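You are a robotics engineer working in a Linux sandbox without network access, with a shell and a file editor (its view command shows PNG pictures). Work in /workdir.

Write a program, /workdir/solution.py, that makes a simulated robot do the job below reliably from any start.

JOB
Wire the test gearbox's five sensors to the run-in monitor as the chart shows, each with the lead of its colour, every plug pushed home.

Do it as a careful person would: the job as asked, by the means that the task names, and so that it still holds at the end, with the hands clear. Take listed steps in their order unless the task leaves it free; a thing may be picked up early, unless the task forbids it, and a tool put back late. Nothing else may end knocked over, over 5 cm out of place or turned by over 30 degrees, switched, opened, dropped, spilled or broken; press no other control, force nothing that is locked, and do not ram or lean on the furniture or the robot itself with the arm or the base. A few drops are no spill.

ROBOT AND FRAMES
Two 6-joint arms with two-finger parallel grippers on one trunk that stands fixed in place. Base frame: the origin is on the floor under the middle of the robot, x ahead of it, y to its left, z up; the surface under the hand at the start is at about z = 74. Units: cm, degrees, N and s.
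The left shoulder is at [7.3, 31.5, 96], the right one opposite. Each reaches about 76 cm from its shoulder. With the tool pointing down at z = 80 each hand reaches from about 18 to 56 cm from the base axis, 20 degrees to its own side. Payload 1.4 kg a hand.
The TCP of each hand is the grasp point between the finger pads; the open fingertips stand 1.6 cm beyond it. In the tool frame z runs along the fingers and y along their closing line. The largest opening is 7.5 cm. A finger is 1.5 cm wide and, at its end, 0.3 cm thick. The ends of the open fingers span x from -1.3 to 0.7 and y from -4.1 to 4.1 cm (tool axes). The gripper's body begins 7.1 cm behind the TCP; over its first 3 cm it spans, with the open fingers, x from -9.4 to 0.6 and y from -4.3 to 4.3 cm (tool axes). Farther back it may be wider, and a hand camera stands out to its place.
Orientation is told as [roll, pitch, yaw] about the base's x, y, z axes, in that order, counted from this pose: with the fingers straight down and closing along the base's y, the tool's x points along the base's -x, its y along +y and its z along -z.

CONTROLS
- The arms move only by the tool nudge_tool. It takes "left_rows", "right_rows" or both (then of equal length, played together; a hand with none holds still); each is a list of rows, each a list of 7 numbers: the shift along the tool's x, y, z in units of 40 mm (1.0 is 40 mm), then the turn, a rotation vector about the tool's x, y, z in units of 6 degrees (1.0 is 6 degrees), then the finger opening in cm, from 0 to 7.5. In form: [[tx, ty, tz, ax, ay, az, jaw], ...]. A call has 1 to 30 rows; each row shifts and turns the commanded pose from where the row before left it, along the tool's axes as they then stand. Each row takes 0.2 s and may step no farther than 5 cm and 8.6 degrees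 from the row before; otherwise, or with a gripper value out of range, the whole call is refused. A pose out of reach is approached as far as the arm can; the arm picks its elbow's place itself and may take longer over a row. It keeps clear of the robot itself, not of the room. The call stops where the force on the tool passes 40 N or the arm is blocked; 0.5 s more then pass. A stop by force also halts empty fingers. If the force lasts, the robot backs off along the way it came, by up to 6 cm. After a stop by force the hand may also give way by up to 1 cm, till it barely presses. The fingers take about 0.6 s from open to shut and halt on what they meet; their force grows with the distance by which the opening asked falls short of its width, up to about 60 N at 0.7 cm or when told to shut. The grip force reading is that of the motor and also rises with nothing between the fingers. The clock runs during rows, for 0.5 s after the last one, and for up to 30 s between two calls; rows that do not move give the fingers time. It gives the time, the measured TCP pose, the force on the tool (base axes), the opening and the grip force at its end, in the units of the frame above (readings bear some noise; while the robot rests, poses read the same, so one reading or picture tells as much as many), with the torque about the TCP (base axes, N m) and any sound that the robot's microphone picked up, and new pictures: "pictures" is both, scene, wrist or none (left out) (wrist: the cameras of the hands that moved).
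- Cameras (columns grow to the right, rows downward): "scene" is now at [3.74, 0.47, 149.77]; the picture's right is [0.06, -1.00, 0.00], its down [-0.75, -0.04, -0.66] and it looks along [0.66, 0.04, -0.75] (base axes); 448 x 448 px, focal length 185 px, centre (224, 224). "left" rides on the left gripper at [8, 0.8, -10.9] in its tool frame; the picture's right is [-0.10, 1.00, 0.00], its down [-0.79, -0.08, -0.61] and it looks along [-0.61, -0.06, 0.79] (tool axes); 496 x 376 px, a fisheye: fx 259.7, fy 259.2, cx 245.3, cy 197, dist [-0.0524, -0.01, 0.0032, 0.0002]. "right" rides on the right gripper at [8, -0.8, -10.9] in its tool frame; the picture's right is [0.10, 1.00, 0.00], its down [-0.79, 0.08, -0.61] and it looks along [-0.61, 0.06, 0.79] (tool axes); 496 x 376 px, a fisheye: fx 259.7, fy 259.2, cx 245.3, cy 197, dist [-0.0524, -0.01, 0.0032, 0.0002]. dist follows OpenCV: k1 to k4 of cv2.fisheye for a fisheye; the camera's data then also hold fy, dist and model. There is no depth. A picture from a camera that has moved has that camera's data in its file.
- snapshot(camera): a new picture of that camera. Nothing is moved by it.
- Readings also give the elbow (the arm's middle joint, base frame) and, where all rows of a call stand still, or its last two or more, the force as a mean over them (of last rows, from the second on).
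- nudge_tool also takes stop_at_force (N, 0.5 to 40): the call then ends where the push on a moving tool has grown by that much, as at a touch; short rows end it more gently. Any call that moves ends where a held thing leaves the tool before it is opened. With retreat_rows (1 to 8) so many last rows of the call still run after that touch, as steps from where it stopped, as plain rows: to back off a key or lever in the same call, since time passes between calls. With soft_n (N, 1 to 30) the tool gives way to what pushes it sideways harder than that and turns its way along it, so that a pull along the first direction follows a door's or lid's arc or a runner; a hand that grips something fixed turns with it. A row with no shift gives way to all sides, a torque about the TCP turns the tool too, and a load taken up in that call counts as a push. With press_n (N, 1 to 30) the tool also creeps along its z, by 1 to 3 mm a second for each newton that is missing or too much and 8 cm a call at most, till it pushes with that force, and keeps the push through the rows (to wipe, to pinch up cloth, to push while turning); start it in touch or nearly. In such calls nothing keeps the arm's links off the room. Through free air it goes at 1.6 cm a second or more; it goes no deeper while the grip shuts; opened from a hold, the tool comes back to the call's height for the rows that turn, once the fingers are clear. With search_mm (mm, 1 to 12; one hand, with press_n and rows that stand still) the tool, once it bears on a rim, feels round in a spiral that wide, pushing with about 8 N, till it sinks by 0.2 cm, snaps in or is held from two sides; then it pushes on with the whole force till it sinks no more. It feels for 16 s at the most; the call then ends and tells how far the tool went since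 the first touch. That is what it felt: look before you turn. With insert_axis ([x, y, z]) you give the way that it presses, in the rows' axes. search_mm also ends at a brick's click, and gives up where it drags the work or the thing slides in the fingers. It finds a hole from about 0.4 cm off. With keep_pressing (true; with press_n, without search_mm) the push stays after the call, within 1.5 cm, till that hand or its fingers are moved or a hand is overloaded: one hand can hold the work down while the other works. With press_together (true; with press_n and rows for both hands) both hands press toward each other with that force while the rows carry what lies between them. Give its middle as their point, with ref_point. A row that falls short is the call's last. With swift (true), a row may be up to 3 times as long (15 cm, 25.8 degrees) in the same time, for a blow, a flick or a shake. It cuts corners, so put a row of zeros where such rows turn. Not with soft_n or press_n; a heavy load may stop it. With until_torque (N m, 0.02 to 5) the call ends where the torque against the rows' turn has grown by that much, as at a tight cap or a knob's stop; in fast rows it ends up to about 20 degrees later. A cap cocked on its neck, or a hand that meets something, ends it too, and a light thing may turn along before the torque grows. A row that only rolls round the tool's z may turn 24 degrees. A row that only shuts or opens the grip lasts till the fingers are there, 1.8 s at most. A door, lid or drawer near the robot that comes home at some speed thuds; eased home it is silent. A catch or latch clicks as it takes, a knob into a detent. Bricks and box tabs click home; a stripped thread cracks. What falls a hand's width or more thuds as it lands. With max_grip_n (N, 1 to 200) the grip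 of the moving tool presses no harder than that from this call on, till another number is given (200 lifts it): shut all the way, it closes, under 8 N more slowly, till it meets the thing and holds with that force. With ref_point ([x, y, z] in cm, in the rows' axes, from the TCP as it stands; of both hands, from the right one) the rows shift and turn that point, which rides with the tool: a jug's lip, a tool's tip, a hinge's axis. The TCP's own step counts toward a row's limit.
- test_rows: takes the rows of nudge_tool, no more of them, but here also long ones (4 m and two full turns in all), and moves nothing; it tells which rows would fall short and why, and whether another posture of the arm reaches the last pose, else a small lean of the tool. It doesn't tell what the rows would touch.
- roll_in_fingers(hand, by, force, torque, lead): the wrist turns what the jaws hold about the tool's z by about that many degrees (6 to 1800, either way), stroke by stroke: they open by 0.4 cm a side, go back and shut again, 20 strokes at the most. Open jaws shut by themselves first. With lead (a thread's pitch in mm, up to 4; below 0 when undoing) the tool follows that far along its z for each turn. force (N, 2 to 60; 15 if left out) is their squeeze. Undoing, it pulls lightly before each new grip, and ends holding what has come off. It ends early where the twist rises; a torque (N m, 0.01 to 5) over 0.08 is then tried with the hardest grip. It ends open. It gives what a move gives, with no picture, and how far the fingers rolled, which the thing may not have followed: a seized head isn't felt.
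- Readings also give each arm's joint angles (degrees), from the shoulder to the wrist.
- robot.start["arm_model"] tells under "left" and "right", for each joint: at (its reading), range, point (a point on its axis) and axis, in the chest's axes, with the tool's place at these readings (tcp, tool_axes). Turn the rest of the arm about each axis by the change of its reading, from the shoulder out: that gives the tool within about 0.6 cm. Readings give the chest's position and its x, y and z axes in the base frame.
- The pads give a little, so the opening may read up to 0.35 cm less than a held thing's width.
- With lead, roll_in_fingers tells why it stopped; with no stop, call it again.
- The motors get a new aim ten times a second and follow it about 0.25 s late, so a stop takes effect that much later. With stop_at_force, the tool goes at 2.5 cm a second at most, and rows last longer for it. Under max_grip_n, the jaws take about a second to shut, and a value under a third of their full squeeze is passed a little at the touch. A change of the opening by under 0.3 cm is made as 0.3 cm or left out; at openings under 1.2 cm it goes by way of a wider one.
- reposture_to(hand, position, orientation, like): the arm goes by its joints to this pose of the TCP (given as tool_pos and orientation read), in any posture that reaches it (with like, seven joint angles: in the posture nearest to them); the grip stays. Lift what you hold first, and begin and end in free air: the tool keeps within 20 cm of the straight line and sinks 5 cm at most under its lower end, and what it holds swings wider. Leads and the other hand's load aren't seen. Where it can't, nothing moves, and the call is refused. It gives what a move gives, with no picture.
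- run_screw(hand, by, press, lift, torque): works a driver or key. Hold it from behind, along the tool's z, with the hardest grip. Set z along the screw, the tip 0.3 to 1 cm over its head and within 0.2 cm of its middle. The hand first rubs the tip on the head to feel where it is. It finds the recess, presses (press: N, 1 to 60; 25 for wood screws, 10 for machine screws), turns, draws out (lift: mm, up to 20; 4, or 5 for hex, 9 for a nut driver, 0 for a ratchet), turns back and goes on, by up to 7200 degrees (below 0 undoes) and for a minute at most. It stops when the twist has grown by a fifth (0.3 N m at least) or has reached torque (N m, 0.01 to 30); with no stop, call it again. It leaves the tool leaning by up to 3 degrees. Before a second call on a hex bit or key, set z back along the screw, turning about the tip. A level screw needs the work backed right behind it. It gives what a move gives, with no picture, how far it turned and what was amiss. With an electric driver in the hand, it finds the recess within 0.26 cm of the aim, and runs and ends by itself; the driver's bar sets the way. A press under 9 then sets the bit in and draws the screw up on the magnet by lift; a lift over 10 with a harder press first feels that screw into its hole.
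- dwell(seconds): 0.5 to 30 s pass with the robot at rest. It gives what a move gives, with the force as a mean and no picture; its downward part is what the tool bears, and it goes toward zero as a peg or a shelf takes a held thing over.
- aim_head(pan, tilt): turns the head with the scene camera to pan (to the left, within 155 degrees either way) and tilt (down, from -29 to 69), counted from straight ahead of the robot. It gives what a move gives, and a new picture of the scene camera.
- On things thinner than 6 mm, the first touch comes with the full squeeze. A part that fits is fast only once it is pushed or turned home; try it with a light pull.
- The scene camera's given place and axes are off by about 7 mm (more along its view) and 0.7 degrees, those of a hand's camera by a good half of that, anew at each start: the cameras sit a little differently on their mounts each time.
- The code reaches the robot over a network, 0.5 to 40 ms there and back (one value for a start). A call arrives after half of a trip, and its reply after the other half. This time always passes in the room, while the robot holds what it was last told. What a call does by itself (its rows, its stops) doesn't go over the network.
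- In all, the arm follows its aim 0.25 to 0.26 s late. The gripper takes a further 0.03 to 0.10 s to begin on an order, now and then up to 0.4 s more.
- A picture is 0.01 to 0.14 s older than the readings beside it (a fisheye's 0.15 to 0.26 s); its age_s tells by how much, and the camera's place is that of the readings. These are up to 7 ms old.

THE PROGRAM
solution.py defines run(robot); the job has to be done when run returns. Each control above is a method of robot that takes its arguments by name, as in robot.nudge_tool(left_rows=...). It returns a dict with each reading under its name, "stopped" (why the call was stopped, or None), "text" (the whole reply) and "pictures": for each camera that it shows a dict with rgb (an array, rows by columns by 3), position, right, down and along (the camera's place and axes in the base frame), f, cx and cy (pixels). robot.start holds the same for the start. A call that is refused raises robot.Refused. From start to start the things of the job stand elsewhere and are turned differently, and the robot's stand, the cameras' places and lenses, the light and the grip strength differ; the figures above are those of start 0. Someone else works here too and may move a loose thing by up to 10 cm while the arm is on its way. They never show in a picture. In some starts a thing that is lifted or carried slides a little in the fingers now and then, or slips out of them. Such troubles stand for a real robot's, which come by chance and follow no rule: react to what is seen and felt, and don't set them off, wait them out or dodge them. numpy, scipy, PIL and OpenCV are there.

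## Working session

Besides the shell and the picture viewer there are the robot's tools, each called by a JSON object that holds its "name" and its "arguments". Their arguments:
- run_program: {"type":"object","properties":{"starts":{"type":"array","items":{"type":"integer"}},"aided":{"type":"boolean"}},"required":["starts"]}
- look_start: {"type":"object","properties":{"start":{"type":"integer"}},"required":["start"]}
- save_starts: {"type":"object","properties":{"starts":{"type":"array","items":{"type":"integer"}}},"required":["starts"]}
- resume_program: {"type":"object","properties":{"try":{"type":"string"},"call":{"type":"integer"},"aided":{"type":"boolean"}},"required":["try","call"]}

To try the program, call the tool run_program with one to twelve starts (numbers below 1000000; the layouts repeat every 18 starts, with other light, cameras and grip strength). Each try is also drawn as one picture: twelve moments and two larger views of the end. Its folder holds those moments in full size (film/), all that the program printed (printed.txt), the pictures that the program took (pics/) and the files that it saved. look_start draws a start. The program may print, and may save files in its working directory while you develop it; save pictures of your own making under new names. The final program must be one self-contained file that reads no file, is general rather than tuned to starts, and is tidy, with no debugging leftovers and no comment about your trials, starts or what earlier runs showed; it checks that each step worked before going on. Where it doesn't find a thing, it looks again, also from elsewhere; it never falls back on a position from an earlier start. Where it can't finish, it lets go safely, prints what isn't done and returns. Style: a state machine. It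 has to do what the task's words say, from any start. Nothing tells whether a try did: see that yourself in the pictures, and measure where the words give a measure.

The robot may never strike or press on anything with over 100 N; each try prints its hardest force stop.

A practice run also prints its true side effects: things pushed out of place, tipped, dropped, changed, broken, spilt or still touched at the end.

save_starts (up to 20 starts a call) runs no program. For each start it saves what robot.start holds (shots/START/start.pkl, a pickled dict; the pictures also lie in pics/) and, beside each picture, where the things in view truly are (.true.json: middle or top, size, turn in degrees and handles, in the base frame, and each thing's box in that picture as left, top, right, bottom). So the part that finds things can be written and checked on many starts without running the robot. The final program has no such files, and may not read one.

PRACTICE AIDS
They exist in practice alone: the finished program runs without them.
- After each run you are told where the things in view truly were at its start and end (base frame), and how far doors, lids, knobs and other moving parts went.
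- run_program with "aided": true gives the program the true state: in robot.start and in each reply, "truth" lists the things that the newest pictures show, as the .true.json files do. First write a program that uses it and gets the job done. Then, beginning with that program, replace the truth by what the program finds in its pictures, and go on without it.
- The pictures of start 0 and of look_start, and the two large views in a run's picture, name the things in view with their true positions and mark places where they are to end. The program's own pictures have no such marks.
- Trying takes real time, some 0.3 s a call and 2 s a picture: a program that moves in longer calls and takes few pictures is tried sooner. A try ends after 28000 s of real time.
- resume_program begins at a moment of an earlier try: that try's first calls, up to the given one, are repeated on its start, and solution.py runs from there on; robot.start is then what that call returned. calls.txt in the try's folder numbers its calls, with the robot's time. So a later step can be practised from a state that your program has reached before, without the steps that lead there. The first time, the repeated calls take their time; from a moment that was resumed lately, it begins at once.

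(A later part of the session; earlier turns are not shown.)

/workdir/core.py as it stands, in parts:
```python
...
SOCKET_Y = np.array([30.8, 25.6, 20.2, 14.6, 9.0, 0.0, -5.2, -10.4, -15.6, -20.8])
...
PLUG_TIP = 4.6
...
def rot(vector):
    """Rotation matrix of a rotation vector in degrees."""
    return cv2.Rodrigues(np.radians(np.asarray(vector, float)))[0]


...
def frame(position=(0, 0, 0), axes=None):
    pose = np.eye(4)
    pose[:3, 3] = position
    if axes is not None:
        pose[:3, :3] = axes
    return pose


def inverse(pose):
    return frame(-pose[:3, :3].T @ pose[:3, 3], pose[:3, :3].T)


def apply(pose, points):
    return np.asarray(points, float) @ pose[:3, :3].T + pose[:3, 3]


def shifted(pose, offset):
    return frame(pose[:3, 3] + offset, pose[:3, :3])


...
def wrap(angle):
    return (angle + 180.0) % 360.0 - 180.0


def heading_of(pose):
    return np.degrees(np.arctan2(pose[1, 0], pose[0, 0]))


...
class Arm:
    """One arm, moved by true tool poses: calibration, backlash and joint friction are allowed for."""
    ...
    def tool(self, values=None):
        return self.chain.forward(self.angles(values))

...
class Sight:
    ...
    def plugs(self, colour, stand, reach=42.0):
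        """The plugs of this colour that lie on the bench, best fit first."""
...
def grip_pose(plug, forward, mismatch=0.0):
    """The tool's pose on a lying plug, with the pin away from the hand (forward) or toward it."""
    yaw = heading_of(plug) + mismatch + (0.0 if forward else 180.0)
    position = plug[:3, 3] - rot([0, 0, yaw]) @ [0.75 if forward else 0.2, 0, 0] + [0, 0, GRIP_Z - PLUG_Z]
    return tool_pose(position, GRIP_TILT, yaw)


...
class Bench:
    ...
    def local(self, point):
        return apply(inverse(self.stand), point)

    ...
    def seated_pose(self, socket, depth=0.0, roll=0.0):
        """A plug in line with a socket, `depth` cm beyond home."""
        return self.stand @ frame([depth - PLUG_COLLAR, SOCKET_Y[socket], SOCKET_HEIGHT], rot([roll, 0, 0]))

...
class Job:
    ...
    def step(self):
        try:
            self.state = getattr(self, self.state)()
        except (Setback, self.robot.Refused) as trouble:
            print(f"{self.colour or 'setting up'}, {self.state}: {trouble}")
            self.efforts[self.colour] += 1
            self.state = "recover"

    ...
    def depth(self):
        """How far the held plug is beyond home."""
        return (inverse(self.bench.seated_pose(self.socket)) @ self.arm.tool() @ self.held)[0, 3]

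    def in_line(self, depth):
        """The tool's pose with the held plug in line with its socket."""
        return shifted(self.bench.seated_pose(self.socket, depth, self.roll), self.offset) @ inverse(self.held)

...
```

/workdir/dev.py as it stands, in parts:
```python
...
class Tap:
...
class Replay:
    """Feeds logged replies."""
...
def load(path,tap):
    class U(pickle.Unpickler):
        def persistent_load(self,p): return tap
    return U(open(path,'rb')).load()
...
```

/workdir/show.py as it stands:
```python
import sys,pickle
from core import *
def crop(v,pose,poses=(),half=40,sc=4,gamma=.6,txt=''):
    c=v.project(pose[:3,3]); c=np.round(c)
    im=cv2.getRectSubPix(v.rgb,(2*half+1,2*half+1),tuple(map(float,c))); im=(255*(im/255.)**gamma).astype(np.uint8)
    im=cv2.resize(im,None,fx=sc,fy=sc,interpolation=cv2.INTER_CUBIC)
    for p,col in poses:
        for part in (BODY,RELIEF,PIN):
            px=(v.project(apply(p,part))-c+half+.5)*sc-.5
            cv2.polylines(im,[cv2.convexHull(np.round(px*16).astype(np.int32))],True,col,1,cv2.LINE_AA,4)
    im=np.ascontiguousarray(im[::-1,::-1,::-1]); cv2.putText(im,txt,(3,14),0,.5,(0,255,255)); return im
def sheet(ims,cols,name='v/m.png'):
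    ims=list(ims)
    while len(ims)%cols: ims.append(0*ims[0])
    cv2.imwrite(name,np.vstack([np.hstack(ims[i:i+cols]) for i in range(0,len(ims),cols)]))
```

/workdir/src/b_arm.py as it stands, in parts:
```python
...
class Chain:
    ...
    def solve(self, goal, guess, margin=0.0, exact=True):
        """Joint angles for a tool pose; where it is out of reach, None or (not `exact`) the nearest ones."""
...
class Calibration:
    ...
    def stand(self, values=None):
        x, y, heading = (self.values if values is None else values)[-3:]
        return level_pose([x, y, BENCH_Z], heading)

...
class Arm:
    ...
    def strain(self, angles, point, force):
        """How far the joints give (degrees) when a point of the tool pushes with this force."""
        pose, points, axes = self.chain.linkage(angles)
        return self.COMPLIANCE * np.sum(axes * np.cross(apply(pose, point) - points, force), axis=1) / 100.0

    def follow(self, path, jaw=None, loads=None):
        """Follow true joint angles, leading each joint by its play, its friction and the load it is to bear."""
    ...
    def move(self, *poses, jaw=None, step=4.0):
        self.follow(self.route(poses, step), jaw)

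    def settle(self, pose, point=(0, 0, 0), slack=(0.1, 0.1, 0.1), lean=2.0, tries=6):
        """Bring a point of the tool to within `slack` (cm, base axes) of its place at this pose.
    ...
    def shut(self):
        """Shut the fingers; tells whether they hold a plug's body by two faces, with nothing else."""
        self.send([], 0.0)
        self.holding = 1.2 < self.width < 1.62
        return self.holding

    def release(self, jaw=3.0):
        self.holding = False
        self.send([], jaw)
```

View /workdir/v/m.png

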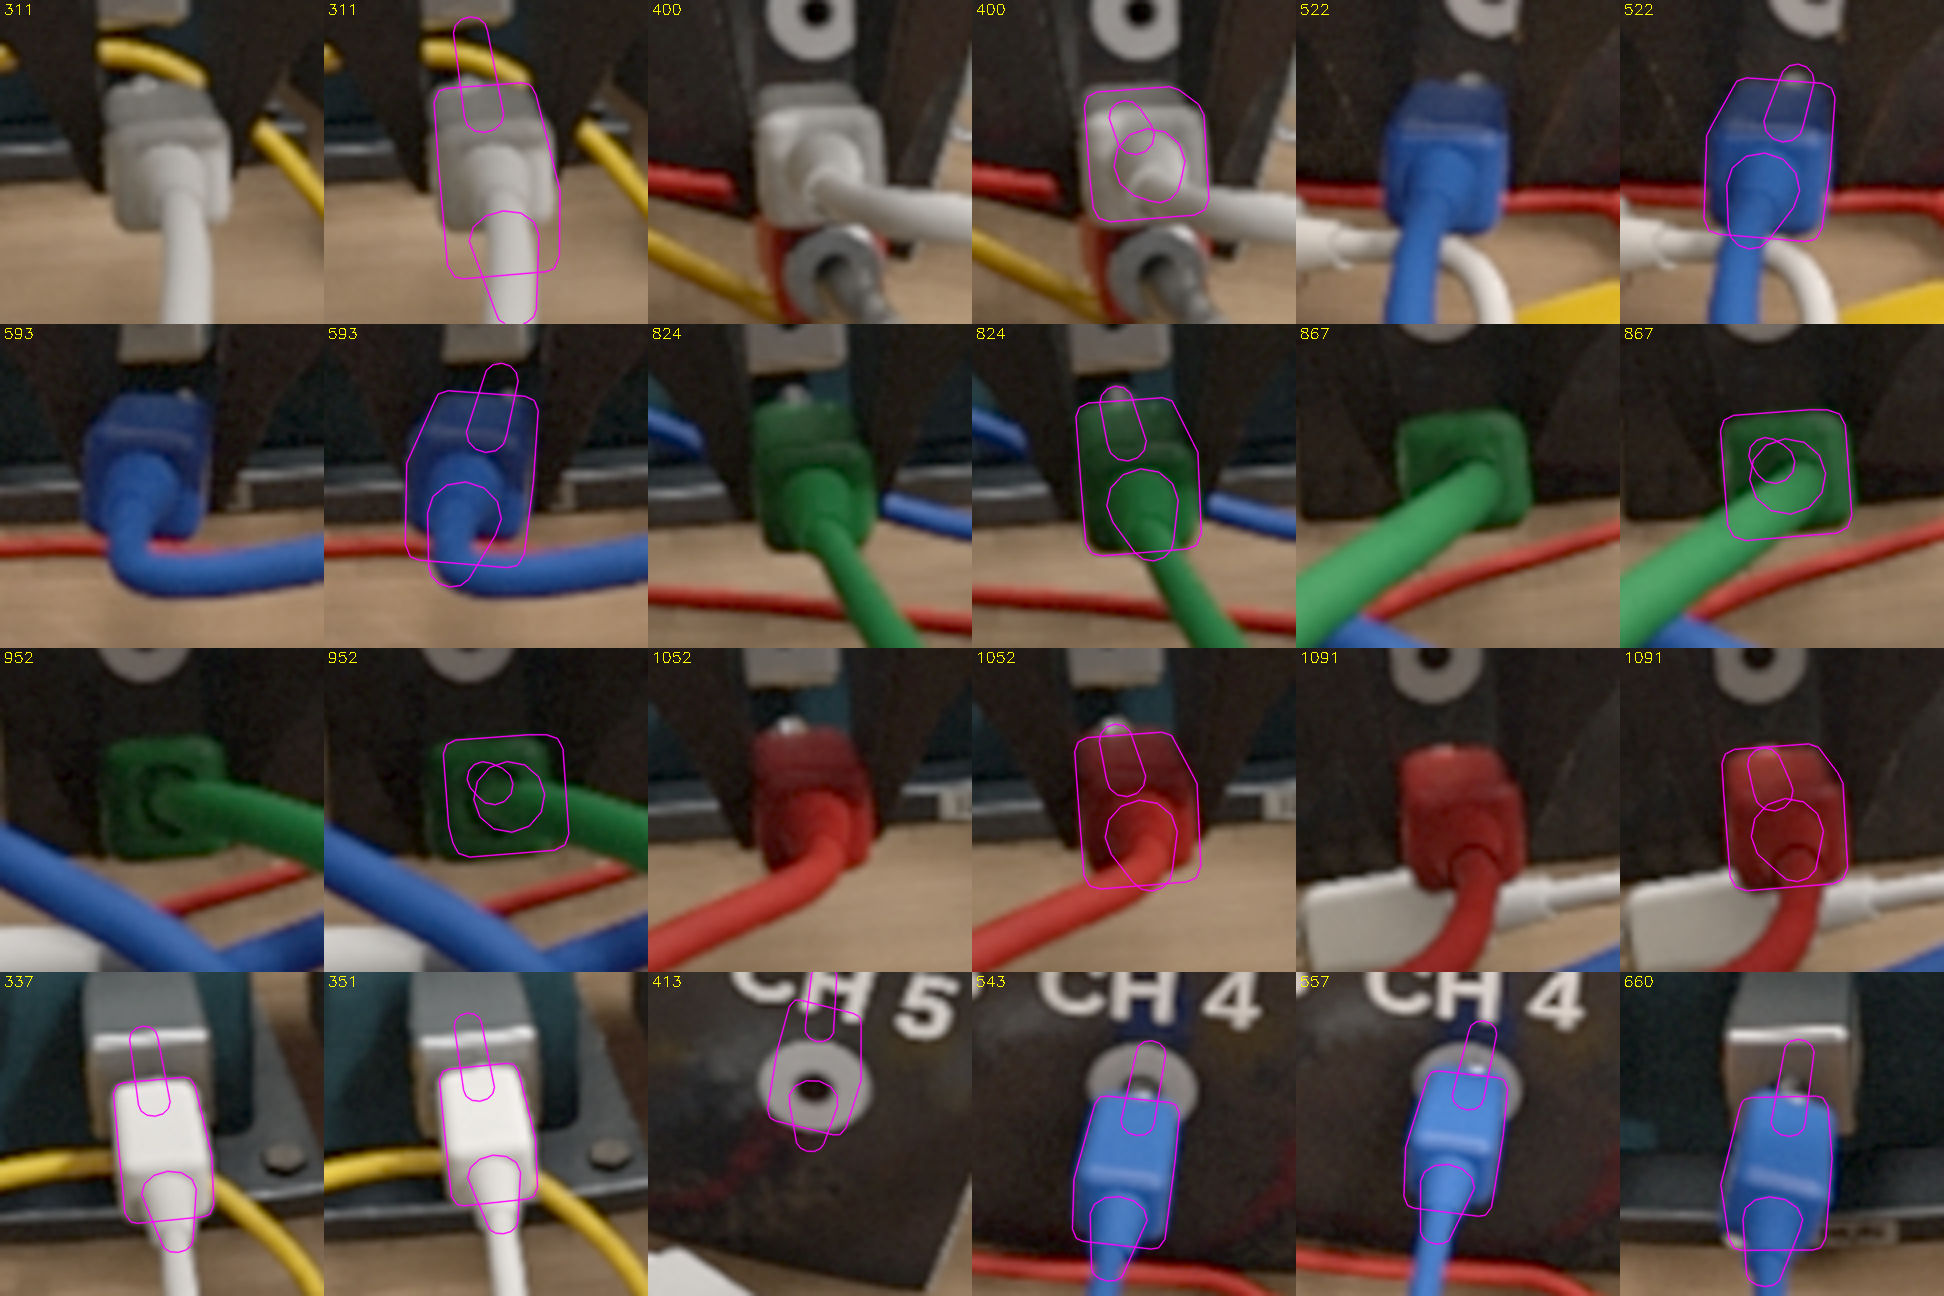

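```bash
cd /workdir; ls runs/022_start0/ck | tr '\n' ' ' | cut -c1-3000; cat > exp/e14.py <<'EOF'
from drive import *
def run(robot):
    r=Tap(robot,332); job=load('/workdir/runs/022_start0/ck/0332_push.pkl',r); arm=job.arm; bench=job.bench
    def truth():
        r.snapshot(camera='left'); s=bench.seated_pose(job.socket)[:3,3]
        t=min(plugs(r,'white'),key=lambda t:np.linalg.norm(t['centre']-s)); return t['centre'][0],t['tilt']
    def press(depths,forces,rolls=None,pitch=0,yaw=0):
        path,loads=[],[]; angles,axis=arm.angles(),bench.stand[:3,0]
        for i,(d,f) in enumerate(zip(depths,forces)):
            pose=shifted(bench.seated_pose(job.socket,d,job.roll+(0 if rolls is None else rolls[i])),job.offset)@frame(axes=rot([0,pitch,yaw]))@inverse(job.held)
            angles=arm.chain.solve(pose,angles,exact=False); path.append(angles); loads.append(arm.strain(angles,job.held[:3,3],f*axis))
        try: arm.follow(path,loads=loads); return ''
        except Setback as e: return str(e)[11:60]
    IDEAL=inverse(shifted(grip_pose(np.eye(4),True),[-0.35,0,0]))
    def regrip(d):
        arm.release(2.2); job.held=IDEAL; job.offset=np.zeros(3); g=job.in_line(d); arm.move(g); arm.settle(g,slack=(.15,.1,.1),lean=1.0,tries=3); arm.shut()
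    def pull():
        s=press(np.interp(range(10),[0,6],[job.depth(),-1.4]),np.interp(range(10),[0,3,6,9],[-5,-14,-10,0]))
        print('   pull',s,round(job.depth(),2),truth())
    s=press(np.interp(range(8),[0,3],[job.depth(),-1.2]),[8,12,15,15,15,10,4,0]); print('bite',s,round(job.depth(),2),truth())
    regrip(-1.2); print('regripped',truth(),arm.width)
    for name,twist,pitch in (('plain',0,0),('twist',6,0),('plain+3',0,3),('twist+3',6,3)):
        for F in (8,12,16,20,24,28):
            n=12; d0=job.depth()
            s=press(np.interp(range(n),[0,3,9,11],[d0,d0+.6,d0+.6,d0+.3]),np.interp(range(n),[0,3,8,11],[F/3,F,F,0]),twist*np.array([0,.5,1,0,-1,-1,0,1,1,0,0,0]),pitch)
            t=truth(); print(name,F,s,round(job.depth(),2),t)
            if t[0]>=47.9: break
        pull()
EOF
cat > solution.py <<'EOF'
import sys
sys.path[:0]=['/workdir','/workdir/exp']
from e14 import run
EOF
```

```text
0001_read_chart.pkl 0003_calibrate.pkl 0053_choose_lead.pkl 0053_find_plug.pkl 0056_take_plug.pkl 0067_recover.pkl 0070_find_plug.pkl 0073_take_plug.pkl 0084_recover.pkl 0087_find_plug.pkl 0090_take_plug.pkl 0101_recover.pkl 0104_find_plug.pkl 0107_take_plug.pkl 0116_lay_out.pkl 0125_find_plug.pkl 0129_take_plug.pkl 0132_recover.pkl 0135_find_plug.pkl 0140_take_plug.pkl 0143_recover.pkl 0146_find_plug.pkl 0151_take_plug.pkl 0154_recover.pkl 0157_find_plug.pkl 0162_take_plug.pkl 0165_recover.pkl 0168_find_plug.pkl 0173_take_plug.pkl 0176_recover.pkl 0179_find_plug.pkl 0184_take_plug.pkl 0187_recover.pkl 0190_find_plug.pkl 0195_take_plug.pkl 0198_recover.pkl 0201_find_plug.pkl 0206_take_plug.pkl 0209_recover.pkl 0212_find_plug.pkl 0217_take_plug.pkl 0220_recover.pkl 0223_find_plug.pkl 0228_take_plug.pkl 0231_recover.pkl 0234_choose_lead.pkl 0234_find_plug.pkl 0237_take_plug.pkl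 0248_lay_out.pkl 0249_recover.pkl 0252_find_plug.pkl 0255_take_plug.pkl 0262_recover.pkl 0265_find_plug.pkl 0268_take_plug.pkl 0279_lay_out.pkl 0288_find_plug.pkl 0291_take_plug.pkl 0302_lay_out.pkl 0308_aim.pkl 0311_enter.pkl 0320_enter.pkl 0329_enter.pkl 0332_push.pkl 0338_push_again.pkl 0346_push.pkl 0352_find_plug.pkl 0355_take_plug.pkl 0366_put_down.pkl 0370_find_plug.pkl 0382_take_plug.pkl 0396_aim.pkl 0400_enter.pkl 0408_push.pkl 0414_choose_lead.pkl 0414_find_plug.pkl 0418_take_plug.pkl 0429_recover.pkl 0432_find_plug.pkl 0435_take_plug.pkl 0446_lay_out.pkl 0455_find_plug.pkl 0458_take_plug.pkl 0469_lay_out.pkl 0470_recover.pkl 0473_find_plug.pkl 0476_take_plug.pkl 0490_lay_out.pkl 0499_find_plug.pkl 0502_take_plug.pkl 0513_lay_out.pkl 0519_aim.pkl 0522_enter.pkl 0526_enter.pkl 0534_enter.pkl 0538_push.pkl 0544_push_again.pkl 0552_push.pkl 0558_find_plug.pkl 0561_take_plug.pkl 0571_put_down.pkl 0575_find_plug.pkl 0578_take_plug.pkl 0589_aim.pkl 0593_enter.pkl 0602_enter.pkl 0611_enter.pkl 0620_enter.pkl 0629_enter.pkl 0638_enter.pkl 0647_enter.pkl 0655_push.pkl 0661_push_again.pkl 0670_push.pkl 0676_push_again.pkl 0684_push.pkl 0690_choose_lead.pkl 0690_find_plug.pkl 0693_take_plug.pkl 0704_recover.pkl 0707_find_plug.pkl 0710_take_plug.pkl 0726_recover.pkl 0729_find_plug.pkl 0732_take_plug.pkl 0741_recover.pkl 0744_find_plug.pkl 0747_take_plug.pkl 0757_recover.pkl 0760_find_plug.pkl 0763_take_plug.pkl 0775_recover.pkl 0778_find_plug.pkl 0781_take_plug.pkl 0792_lay_out.pkl 0801_find_plug.pkl 0804_take_plug.pkl 0815_lay_out.pkl 0821_aim.pkl 0824_enter.pkl 0830_push.pkl 0836_push_again.pkl 0844_push.pkl 0850_find_plug.pkl 0853_take_plug.pkl 0864_aim.pkl 0867_enter.pkl 0875_push.pkl 0881_recover.pkl 0884_find_plug.pkl 0887_take_plug.pkl 0893_recover.pkl 0896_find_plug.pkl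 0899_take_plug.pkl 0908_recover.pkl 0911_find_plug.pkl 0914_take_plug.pkl 0920_recover.pkl 0923_find_plug.pkl 0926_take_plug.pkl 0932_recover.pkl 0935_find_plug.pkl 0938_take_plug.pkl 0949_aim.pkl 0952_enter.pkl 0960_push.pkl 0966_recover.pkl 0969_find_plug.pkl 0972_take_plug.pkl 0978_recover.pkl 0981_f
```

{"name": "resume_program", "arguments": {"try": "022_start0", "call": 332, "aided": true}}

```text
start 0: the program ran to its end; ended at 640 s after 61 calls; force stops 4, the hardest at 40 N; side effects: rig white lead a is still touched; picture: runs/023_start0/film.png
truly, at the start (base frame, cm): yellow lead middle [55.6, -32.2, 74.3]; yellow plug middle [37.6, -28.8, 74.7], turned -81.0 degrees; yellow plug middle [38.4, -33.5, 74.7], turned -81.0 degrees; red lead middle [65.4, 47.9, 74.3]; red plug middle [47.8, 51.6, 74.7], turned -94.0 degrees; red plug middle [47.4, 46.8, 74.7], turned -94.0 degrees; blue lead middle [52.2, -49.5, 74.3]; blue plug middle [35.9, -41.8, 74.7], turned -108.0 degrees; blue plug middle [34.4, -46.4, 74.7], turned -108.0 degrees; green lead middle [52.2, 36.1, 74.3]; green plug middle [35.5, 40.1, 74.7], turned -109.0 degrees; green plug middle [33.9, 35.6, 74.7], turned -109.0 degrees; white lead middle [54.3, 56.7, 74.3]; white plug middle [36.5, 59.9, 74.7], turned -92.0 degrees; white plug middle [36.3, 55.1, 74.7], turned -92.0 degrees
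truly, at the end (base frame, cm): yellow lead middle [42.2, -1.3, 75.5]; yellow plug middle [34.1, 15.4, 74.7], turned -34.0 degrees; yellow plug middle [36.7, -28.5, 74.7], turned 145.0 degrees; red lead middle [65.4, 47.9, 74.3]; red plug middle [47.4, 46.8, 74.7], turned -94.0 degrees; blue lead middle [52.2, -49.5, 74.3]; blue plug middle [35.9, -41.8, 74.7], turned -108.0 degrees; blue plug middle [34.4, -46.4, 74.7], turned -108.0 degrees; green lead middle [52.2, 36.1, 74.3]; white lead middle [38.2, 21.6, 76.3]; white plug middle [46.0, 6.1, 79.0], turned -91.0 degrees; white plug middle [45.3, 42.0, 74.7], turned -75.0 degrees
bite  -1.05 (46.7, 91)
regripped (46.7, 91) 1.4
plain 8  -1.43 (46.7, 90)
plain 12  -1.38 (46.8, 90)
plain 16  -1.35 (46.8, 90)
plain 20  -1.28 (47.0, 90)
plain 24  -0.73 (47.6, 91)
plain 28  -0.3 (48.0, 91)
   pull  -2.42 (45.6, 89)
twist 8  -1.53 (46.7, 92)
twist 12  -1.32 (47.0, 91)
twist 16  -0.51 (47.8, 91)
twist 20  -0.23 (48.0, 90)
   pull  -2.23 (45.7, 89)
plain+3 8  -2.32 (45.9, 86)
plain+3 12  -2.29 (46.0, 87)
plain+3 16  -2.19 (46.1, 87)
plain+3 20  -2.13 (46.2, 87)
plain+3 24  -2.06 (46.3, 87)
plain+3 28  -1.98 (46.3, 87)
   pull  -2.09 (46.0, 88)
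twist+3 8  -1.99 (46.1, 87)
twist+3 12  -1.99 (46.1, 87)
twist+3 16  -1.88 (46.2, 87)
twist+3 20  -1.81 (46.4, 88)
twist+3 24  -1.71 (46.5, 88)
twist+3 28 row 9 (left hand): the arm was blocked; the comma -1.49 (46.5, 87)
   pull  -2.0 (46.0, 89)
```

```bash
cd /workdir; sed -n '328,335p' runs/022_start0/calls.txt | cut -c1-150
```

```text
328 526.4 s nudge_tool
329 527.9 s nudge_tool
330 529.0 s nudge_tool
331 530.2 s nudge_tool
332 532.3 s nudge_tool
333 534.6 s nudge_tool
334 535.7 s nudge_tool
335 537.9 s nudge_tool
```

```bash
cd /workdir; cat > an4.py <<'EOF'
import sys; sys.path[:0]=['/workdir','/workdir/exp']
from core import *
from dev import *
R=Replay('runs/022_start0')
R.n=int(sys.argv[1][:4]); job=load(f'runs/022_start0/ck/{sys.argv[1]}.pkl',R); arm=job.arm
send=Arm.send; tip=apply(job.held,[PLUG_TIP,0,0])
def spy(self,c,jaw=None):
    send(self,c,jaw); print(R.n,len(c),'tip',job.bench.local(apply(self.tool(),tip))-[0,SOCKET_Y[job.socket],5],'cmd-mot',self.command-self.motor,'trav',self.travel,'F',self.force)
Arm.send=spy
print(arm.motor,arm.chain.low,arm.chain.high)
for i in range(3): job.step()
EOF
python3 an4.py 0602_enter; python3 - <<'EOF'
import sys; sys.path.insert(0,'/workdir')
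from show import *
D=pickle.load(open('data/022_start0.pkl','rb')); ims=[]
for d in D:
    if d['tag']=='hover' and d['n'] in (132,385,479,890,975,999):
        ims.append(crop(d['views'][-1],d['seen'],[(d['seen'],(255,0,255))],half=120,sc=2,txt=str(d['n'])))
sheet(ims,3)
EOF
```

```text
[ 59.92  58.97  67.    17.11 125.78  50.71] [-148.  -88.    2.  -88.    2. -118.] [173. 118. 175.  88. 178. 118.]
603 2 tip [-0.58 -0.81 -1.2 ] cmd-mot [-0.33 -1.96 -2.05  2.   -2.14  1.25] trav [-0.83 -0.07 -0.69  1.21 -0.66 -0.12] F [ 0.2 -0.1 -2.2]
604 1 tip [-0.47 -0.56 -0.52] cmd-mot [-0.21 -0.52 -3.14  3.19 -2.05  1.81] trav [-0.01  0.01 -1.73  1.76 -0.24  0.  ] F [-0.8 -1.7 -1.1]
605 1 tip [-0.45 -0.52 -0.27] cmd-mot [-0.23 -0.54 -2.54  2.41 -2.23  1.75] trav [ 0.02  0.03 -0.75  0.94  0.02  0.21] F [-0.8 -2.6 -1.4]
606 1 tip [-0.44 -0.52 -0.25] cmd-mot [-0.22 -0.49 -2.69  2.55 -2.38  1.9 ] trav [ 0.   -0.02 -0.    0.01  0.   -0.  ] F [-1.3 -2.2 -1.1]
607 1 tip [-0.5  -0.39 -0.11] cmd-mot [-0.16 -0.46 -2.34  2.08 -2.01  1.85] trav [-0.06 -0.03 -0.5   0.62 -0.52  0.2 ] F [ 0.4 -0.2 -0.7]
608 1 tip [-0.12  0.04  0.2 ] cmd-mot [-0.14 -0.45 -0.76 -0.33  0.87  0.74] trav [-0.01 -0.01  0.28 -1.91  1.   -0.23] F [0.1 3.  0.3]
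609 1 tip [-0.09 -0.04  0.05] cmd-mot [-0.22 -0.46 -0.95  0.31  0.38  0.66] trav [ 0.07  0.01  0.47 -0.64  0.11 -2.14] F [0.3 2.7 0.1]
610 6 tip [ 0.4  -0.8  -0.18] cmd-mot [-3.59  1.27 -4.03 -5.08  4.05  0.74] trav [-1.11  0.41 -1.36  2.25 -1.83 -1.41] F [-15.1  -6.5   0.2]
611 3 tip [-0.99 -0.78 -1.42] cmd-mot [ 0.43 -2.34 -0.07  0.22 -0.17  1.74] trav [ 1.92 -0.52  4.18 -3.01  2.03  3.18] F [ 2.4  4.5 -2.2]
612 1 tip [-0.62 -1.09 -1.43] cmd-mot [-0.22 -1.21 -2.49  1.46 -2.18  1.45] trav [-0.9  -0.06  0.22 -0.29 -0.61 -0.1 ] F [-1.  -1.6 -0.5]
613 1 tip [-0.35 -0.51 -0.58] cmd-mot [-0.2  -0.55 -1.85  1.81 -2.03  1.59] trav [-0.01  0.04 -1.75  0.86 -0.41  0.02] F [-1.7 -2.7 -1.3]
614 1 tip [ 0.11  0.26 -0.02] cmd-mot [-0.2  -0.45 -0.62  0.37 -2.08  0.62] trav [-0.01 -0.06  0.14 -2.49 -0.1  -0.11] F [ 1.3  3.4 -0.9]
615 1 tip [-0.04  0.08 -0.32] cmd-mot [-0.2  -0.45 -0.87  1.77 -2.14  0.5 ] trav [ 0.01  0.    0.39  0.08 -0.09  0.01] F [0.4 3.5 0.8]
616 1 tip [-0.14 -0.17 -0.6 ] cmd-mot [-0.19 -0.47 -0.88  0.49 -0.59  0.4 ] trav [-0.02  0.01  0.4  -0.01  0.1  -2.51] F [1.1 1.5 0.3]
617 1 tip [-0.39 -0.56 -0.88] cmd-mot [-0.17 -0.45 -2.74  2.82 -1.91  1.99] trav [-0.02 -0.02 -0.01  1.33 -0.11  2.07] F [-0.1 -1.2 -1.1]
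618 1 tip [-0.42 -0.62 -0.87] cmd-mot [-0.16 -0.45 -2.67  2.49 -2.04  1.98] trav [-0.01  0.01 -0.21  0.49 -0.02  0.15] F [-1.8 -2.1 -1. ]
619 6 tip [ 0.48 -1.46 -0.83] cmd-mot [-3.41  1.41 -4.22 -5.98  3.32  1.09] trav [-1.12  1.   -2.81  3.07 -0.1  -3.14] F [-15.3  -7.3   1.7]
620 3 tip [-1.01 -0.85 -1.92] cmd-mot [ 0.52 -1.77 -1.13  1.14  0.09  1.95] trav [ 2.   -0.91  5.03 -4.84  1.05  3.33] F [ 1.4  3.5 -2.1]
621 2 tip [-0.59 -0.17 -0.58] cmd-mot [ 0.53 -1.77 -2.39  2.25 -2.    1.68] trav [-0.01  0.   -2.81  1.96 -0.43  0.06] F [-0.5 -0.6 -1.8]
622 1 tip [-0.62 -0.22 -0.61] cmd-mot [ 0.26 -0.54 -2.46  2.17 -1.99  1.8 ] trav [-0.04  0.03 -0.08  0.23 -0.16  0.03] F [-2.1 -2.4 -1.5]
623 1 tip [-0.56  0.06 -0.34] cmd-mot [ 0.29 -0.47 -2.2   0.49 -1.68  1.95] trav [-0.07 -0.04 -0.41 -0.01 -0.46 -0.  ] F [-0.6 -2.   0.2]
624 1 tip [0.04 0.51 0.22] cmd-mot [ 0.24 -0.5  -0.69  0.56  0.31  0.54] trav [-0.03  0.03  0.21 -2.41  1.64 -0.03] F [ 0.8  2.5 -0.8]
625 1 tip [-0.    0.43  0.12] cmd-mot [ 0.2  -0.46 -0.74  1.75 -1.75  0.55] trav [ 0.01 -0.04  0.26 -0.1  -0.13 -0.04] F [1.3 3.  0.7]
626 1 tip [-0.38 -0.13 -0.35] cmd-mot [ 0.2  -0.48 -2.27  2.63 -2.04  1.68] trav [ 0.    0.03 -0.07  1.92 -0.73  0.06] F [-1.2 -1.3 -0.5]
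627 1 tip [-0.43 -0.18 -0.39] cmd-mot [ 0.15 -0.5  -2.33  2.47 -2.14  1.79] trav [ 0.05  0.02 -0.09  0.31 -0.05  0.04] F [-1.7 -2.4 -1.2]
628 6 tip [ 0.47 -0.6   0.12] cmd-mot [-3.63  1.8  -3.78 -5.83  3.58  0.63] trav [-1.51  1.   -4.1   4.11 -0.9  -2.85] F [-14.5  -7.    2.7]
629 3 tip [-0.71  0.11 -1.03] cmd-mot [ 0.38 -1.78 -0.64  2.27 -0.14  1.97] trav [ 1.93 -0.6   5.09 -5.91  1.52  2.85] F [ 2.   3.8 -1.4]
```

View /workdir/v/m.png

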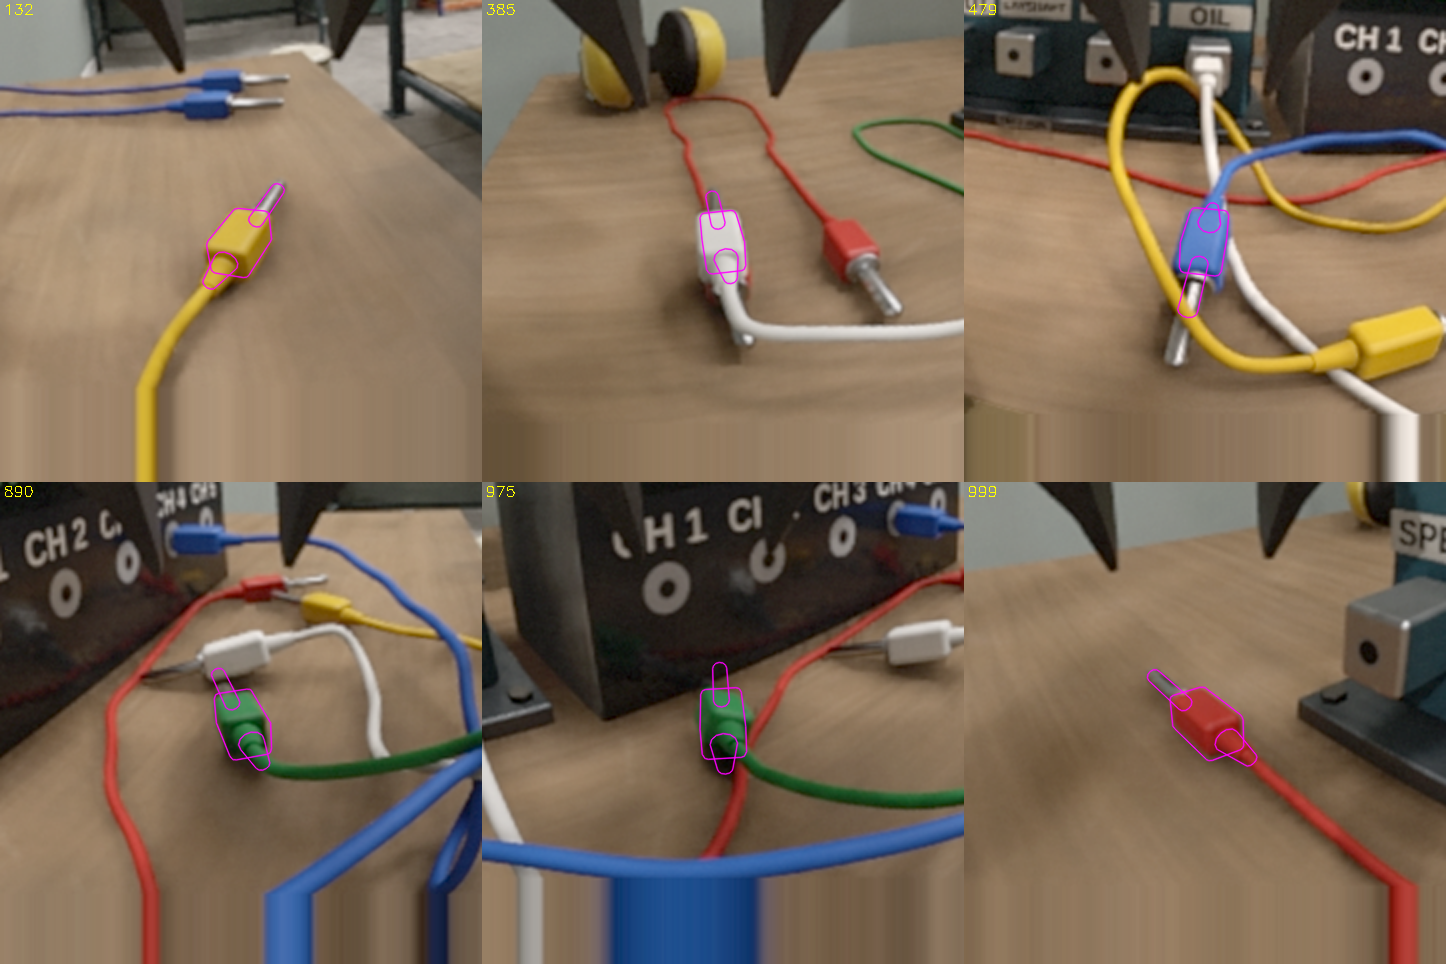

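```bash
cd /workdir; cat > an5.py <<'EOF'
import sys; sys.path.insert(0,'/workdir')
from show import *
np.set_printoptions(precision=2,suppress=True,linewidth=200)
D=pickle.load(open(f'data/{sys.argv[1]}.pkl','rb'))
for d in D:
    if d['tag']=='hover' and d['words'][1]>.62:
        s=d['seen']; v=d['views'][-1]
        T=[t for t in v.truth if t['name']==d['colour']+' plug']
        t=min(T,key=lambda t:np.linalg.norm(t['centre']-s[:3,3]))
        if t['tilt']!=90 or t['centre'][2]>74.8: continue
        c=np.array(t['centre'])-1.6*s[:3,0]; c[2]=74.75
        ray=c-v.pose[:3,3]; ray/=np.linalg.norm(ray); lat=np.cross([0,0,1],ray); lat/=np.linalg.norm(lat); up=np.cross(ray,lat)
        e=s[:3,3]-c; sh=np.array([7.3,31.5 if d['hand']=='left' else -31.5,96]); w=apply(d['tool'],[-4.3,0,-17])
        print(d['n'],d['hand'],c[:2],'yaw',round(wrap(heading_of(d['tool'])+180)),'reach',round(np.linalg.norm((w-sh)[:2])),'err',e[:2],'lat,up',round(e@lat,2),round(e@up,2))
EOF
python3 an5.py 022_start0
```

```text
59 right [ 39.19 -28.61] yaw 9 reach 21 err [-0.09 -0.18] lat,up -0.15 -0.07
76 right [ 39.28 -28.88] yaw 10 reach 21 err [-0.1 -0.2] lat,up -0.17 -0.08
93 right [ 40.18 -28.72] yaw 11 reach 22 err [-0.03 -0.2 ] lat,up -0.18 -0.04
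110 right [ 40.88 -28.72] yaw 12 reach 23 err [-0.17 -0.26] lat,up -0.2 -0.12
132 left [ 37.62 -27.13] yaw -99 reach 57 err [-0.14 -2.24] lat,up 0.06 1.36
143 left [ 37.65 -27.14] yaw -96 reach 57 err [-0.24 -2.56] lat,up 0.07 1.41
154 left [ 37.62 -27.13] yaw -97 reach 57 err [-0.19 -2.35] lat,up 0.09 1.32
165 left [ 37.65 -27.14] yaw -97 reach 57 err [-0.27 -2.46] lat,up 0.06 1.35
176 left [ 37.62 -27.13] yaw -97 reach 57 err [-0.27 -2.58] lat,up 0.06 1.44
187 left [ 37.62 -27.13] yaw -96 reach 57 err [-0.27 -2.54] lat,up 0.05 1.4
198 left [ 37.65 -27.14] yaw -98 reach 57 err [-0.27 -2.31] lat,up 0.08 1.32
209 left [ 37.65 -27.14] yaw -98 reach 57 err [-0.32 -2.42] lat,up 0.06 1.38
220 left [ 37.65 -27.14] yaw -98 reach 57 err [-0.29 -2.44] lat,up 0.08 1.39
231 left [ 37.65 -27.14] yaw -98 reach 57 err [-0.34 -2.41] lat,up 0.07 1.38
240 left [37.9  54.99] yaw -4 reach 32 err [0.62 0.48] lat,up 0.55 0.32
258 left [36.04 56.86] yaw -15 reach 34 err [0.72 0.25] lat,up 0.46 0.35
271 left [36.05 56.89] yaw -15 reach 34 err [0.68 0.22] lat,up 0.43 0.33
294 left [39.34 26.7 ] yaw 80 reach 35 err [-0.03  0.37] lat,up 0.1 0.19
358 left [46.87 42.31] yaw 11 reach 27 err [-2.92 -0.16] lat,up 0.24 -1.42
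421 right [ 35.91 -46.92] yaw -19 reach 22 err [-0.61 -1.12] lat,up -1.21 -0.2
438 right [ 37.41 -42.32] yaw -19 reach 21 err [-0.41 -0.94] lat,up -1.01 -0.11
461 right [ 54.4  -42.22] yaw -58 reach 40 err [-1.27 -0.89] lat,up -1.54 -0.09
505 right [ 43.07 -51.1 ] yaw -89 reach 35 err [-1.53 -1.1 ] lat,up -1.69 0.46
564 right [ 52.72 -40.29] yaw 73 reach 45 err [-1.48 -0.67] lat,up 1.19 -0.62
807 left [47.77 44.47] yaw 62 reach 35 err [0.2  0.02] lat,up -0.17 0.07
999 left [45.77 33.3 ] yaw 65 reach 34 err [-0.1  -0.21] lat,up -0.01 -0.12
1008 left [45.8 33.3] yaw -91 reach 41 err [-0.26 -0.53] lat,up -0.22 0.31
1035 left [49.81 44.18] yaw 72 reach 39 err [ 0.06 -0.04] lat,up -0.07 -0.01
1082 left [40.6 45.3] yaw -1 reach 26 err [-0.07  0.21] lat,up 0.21 -0.04
```

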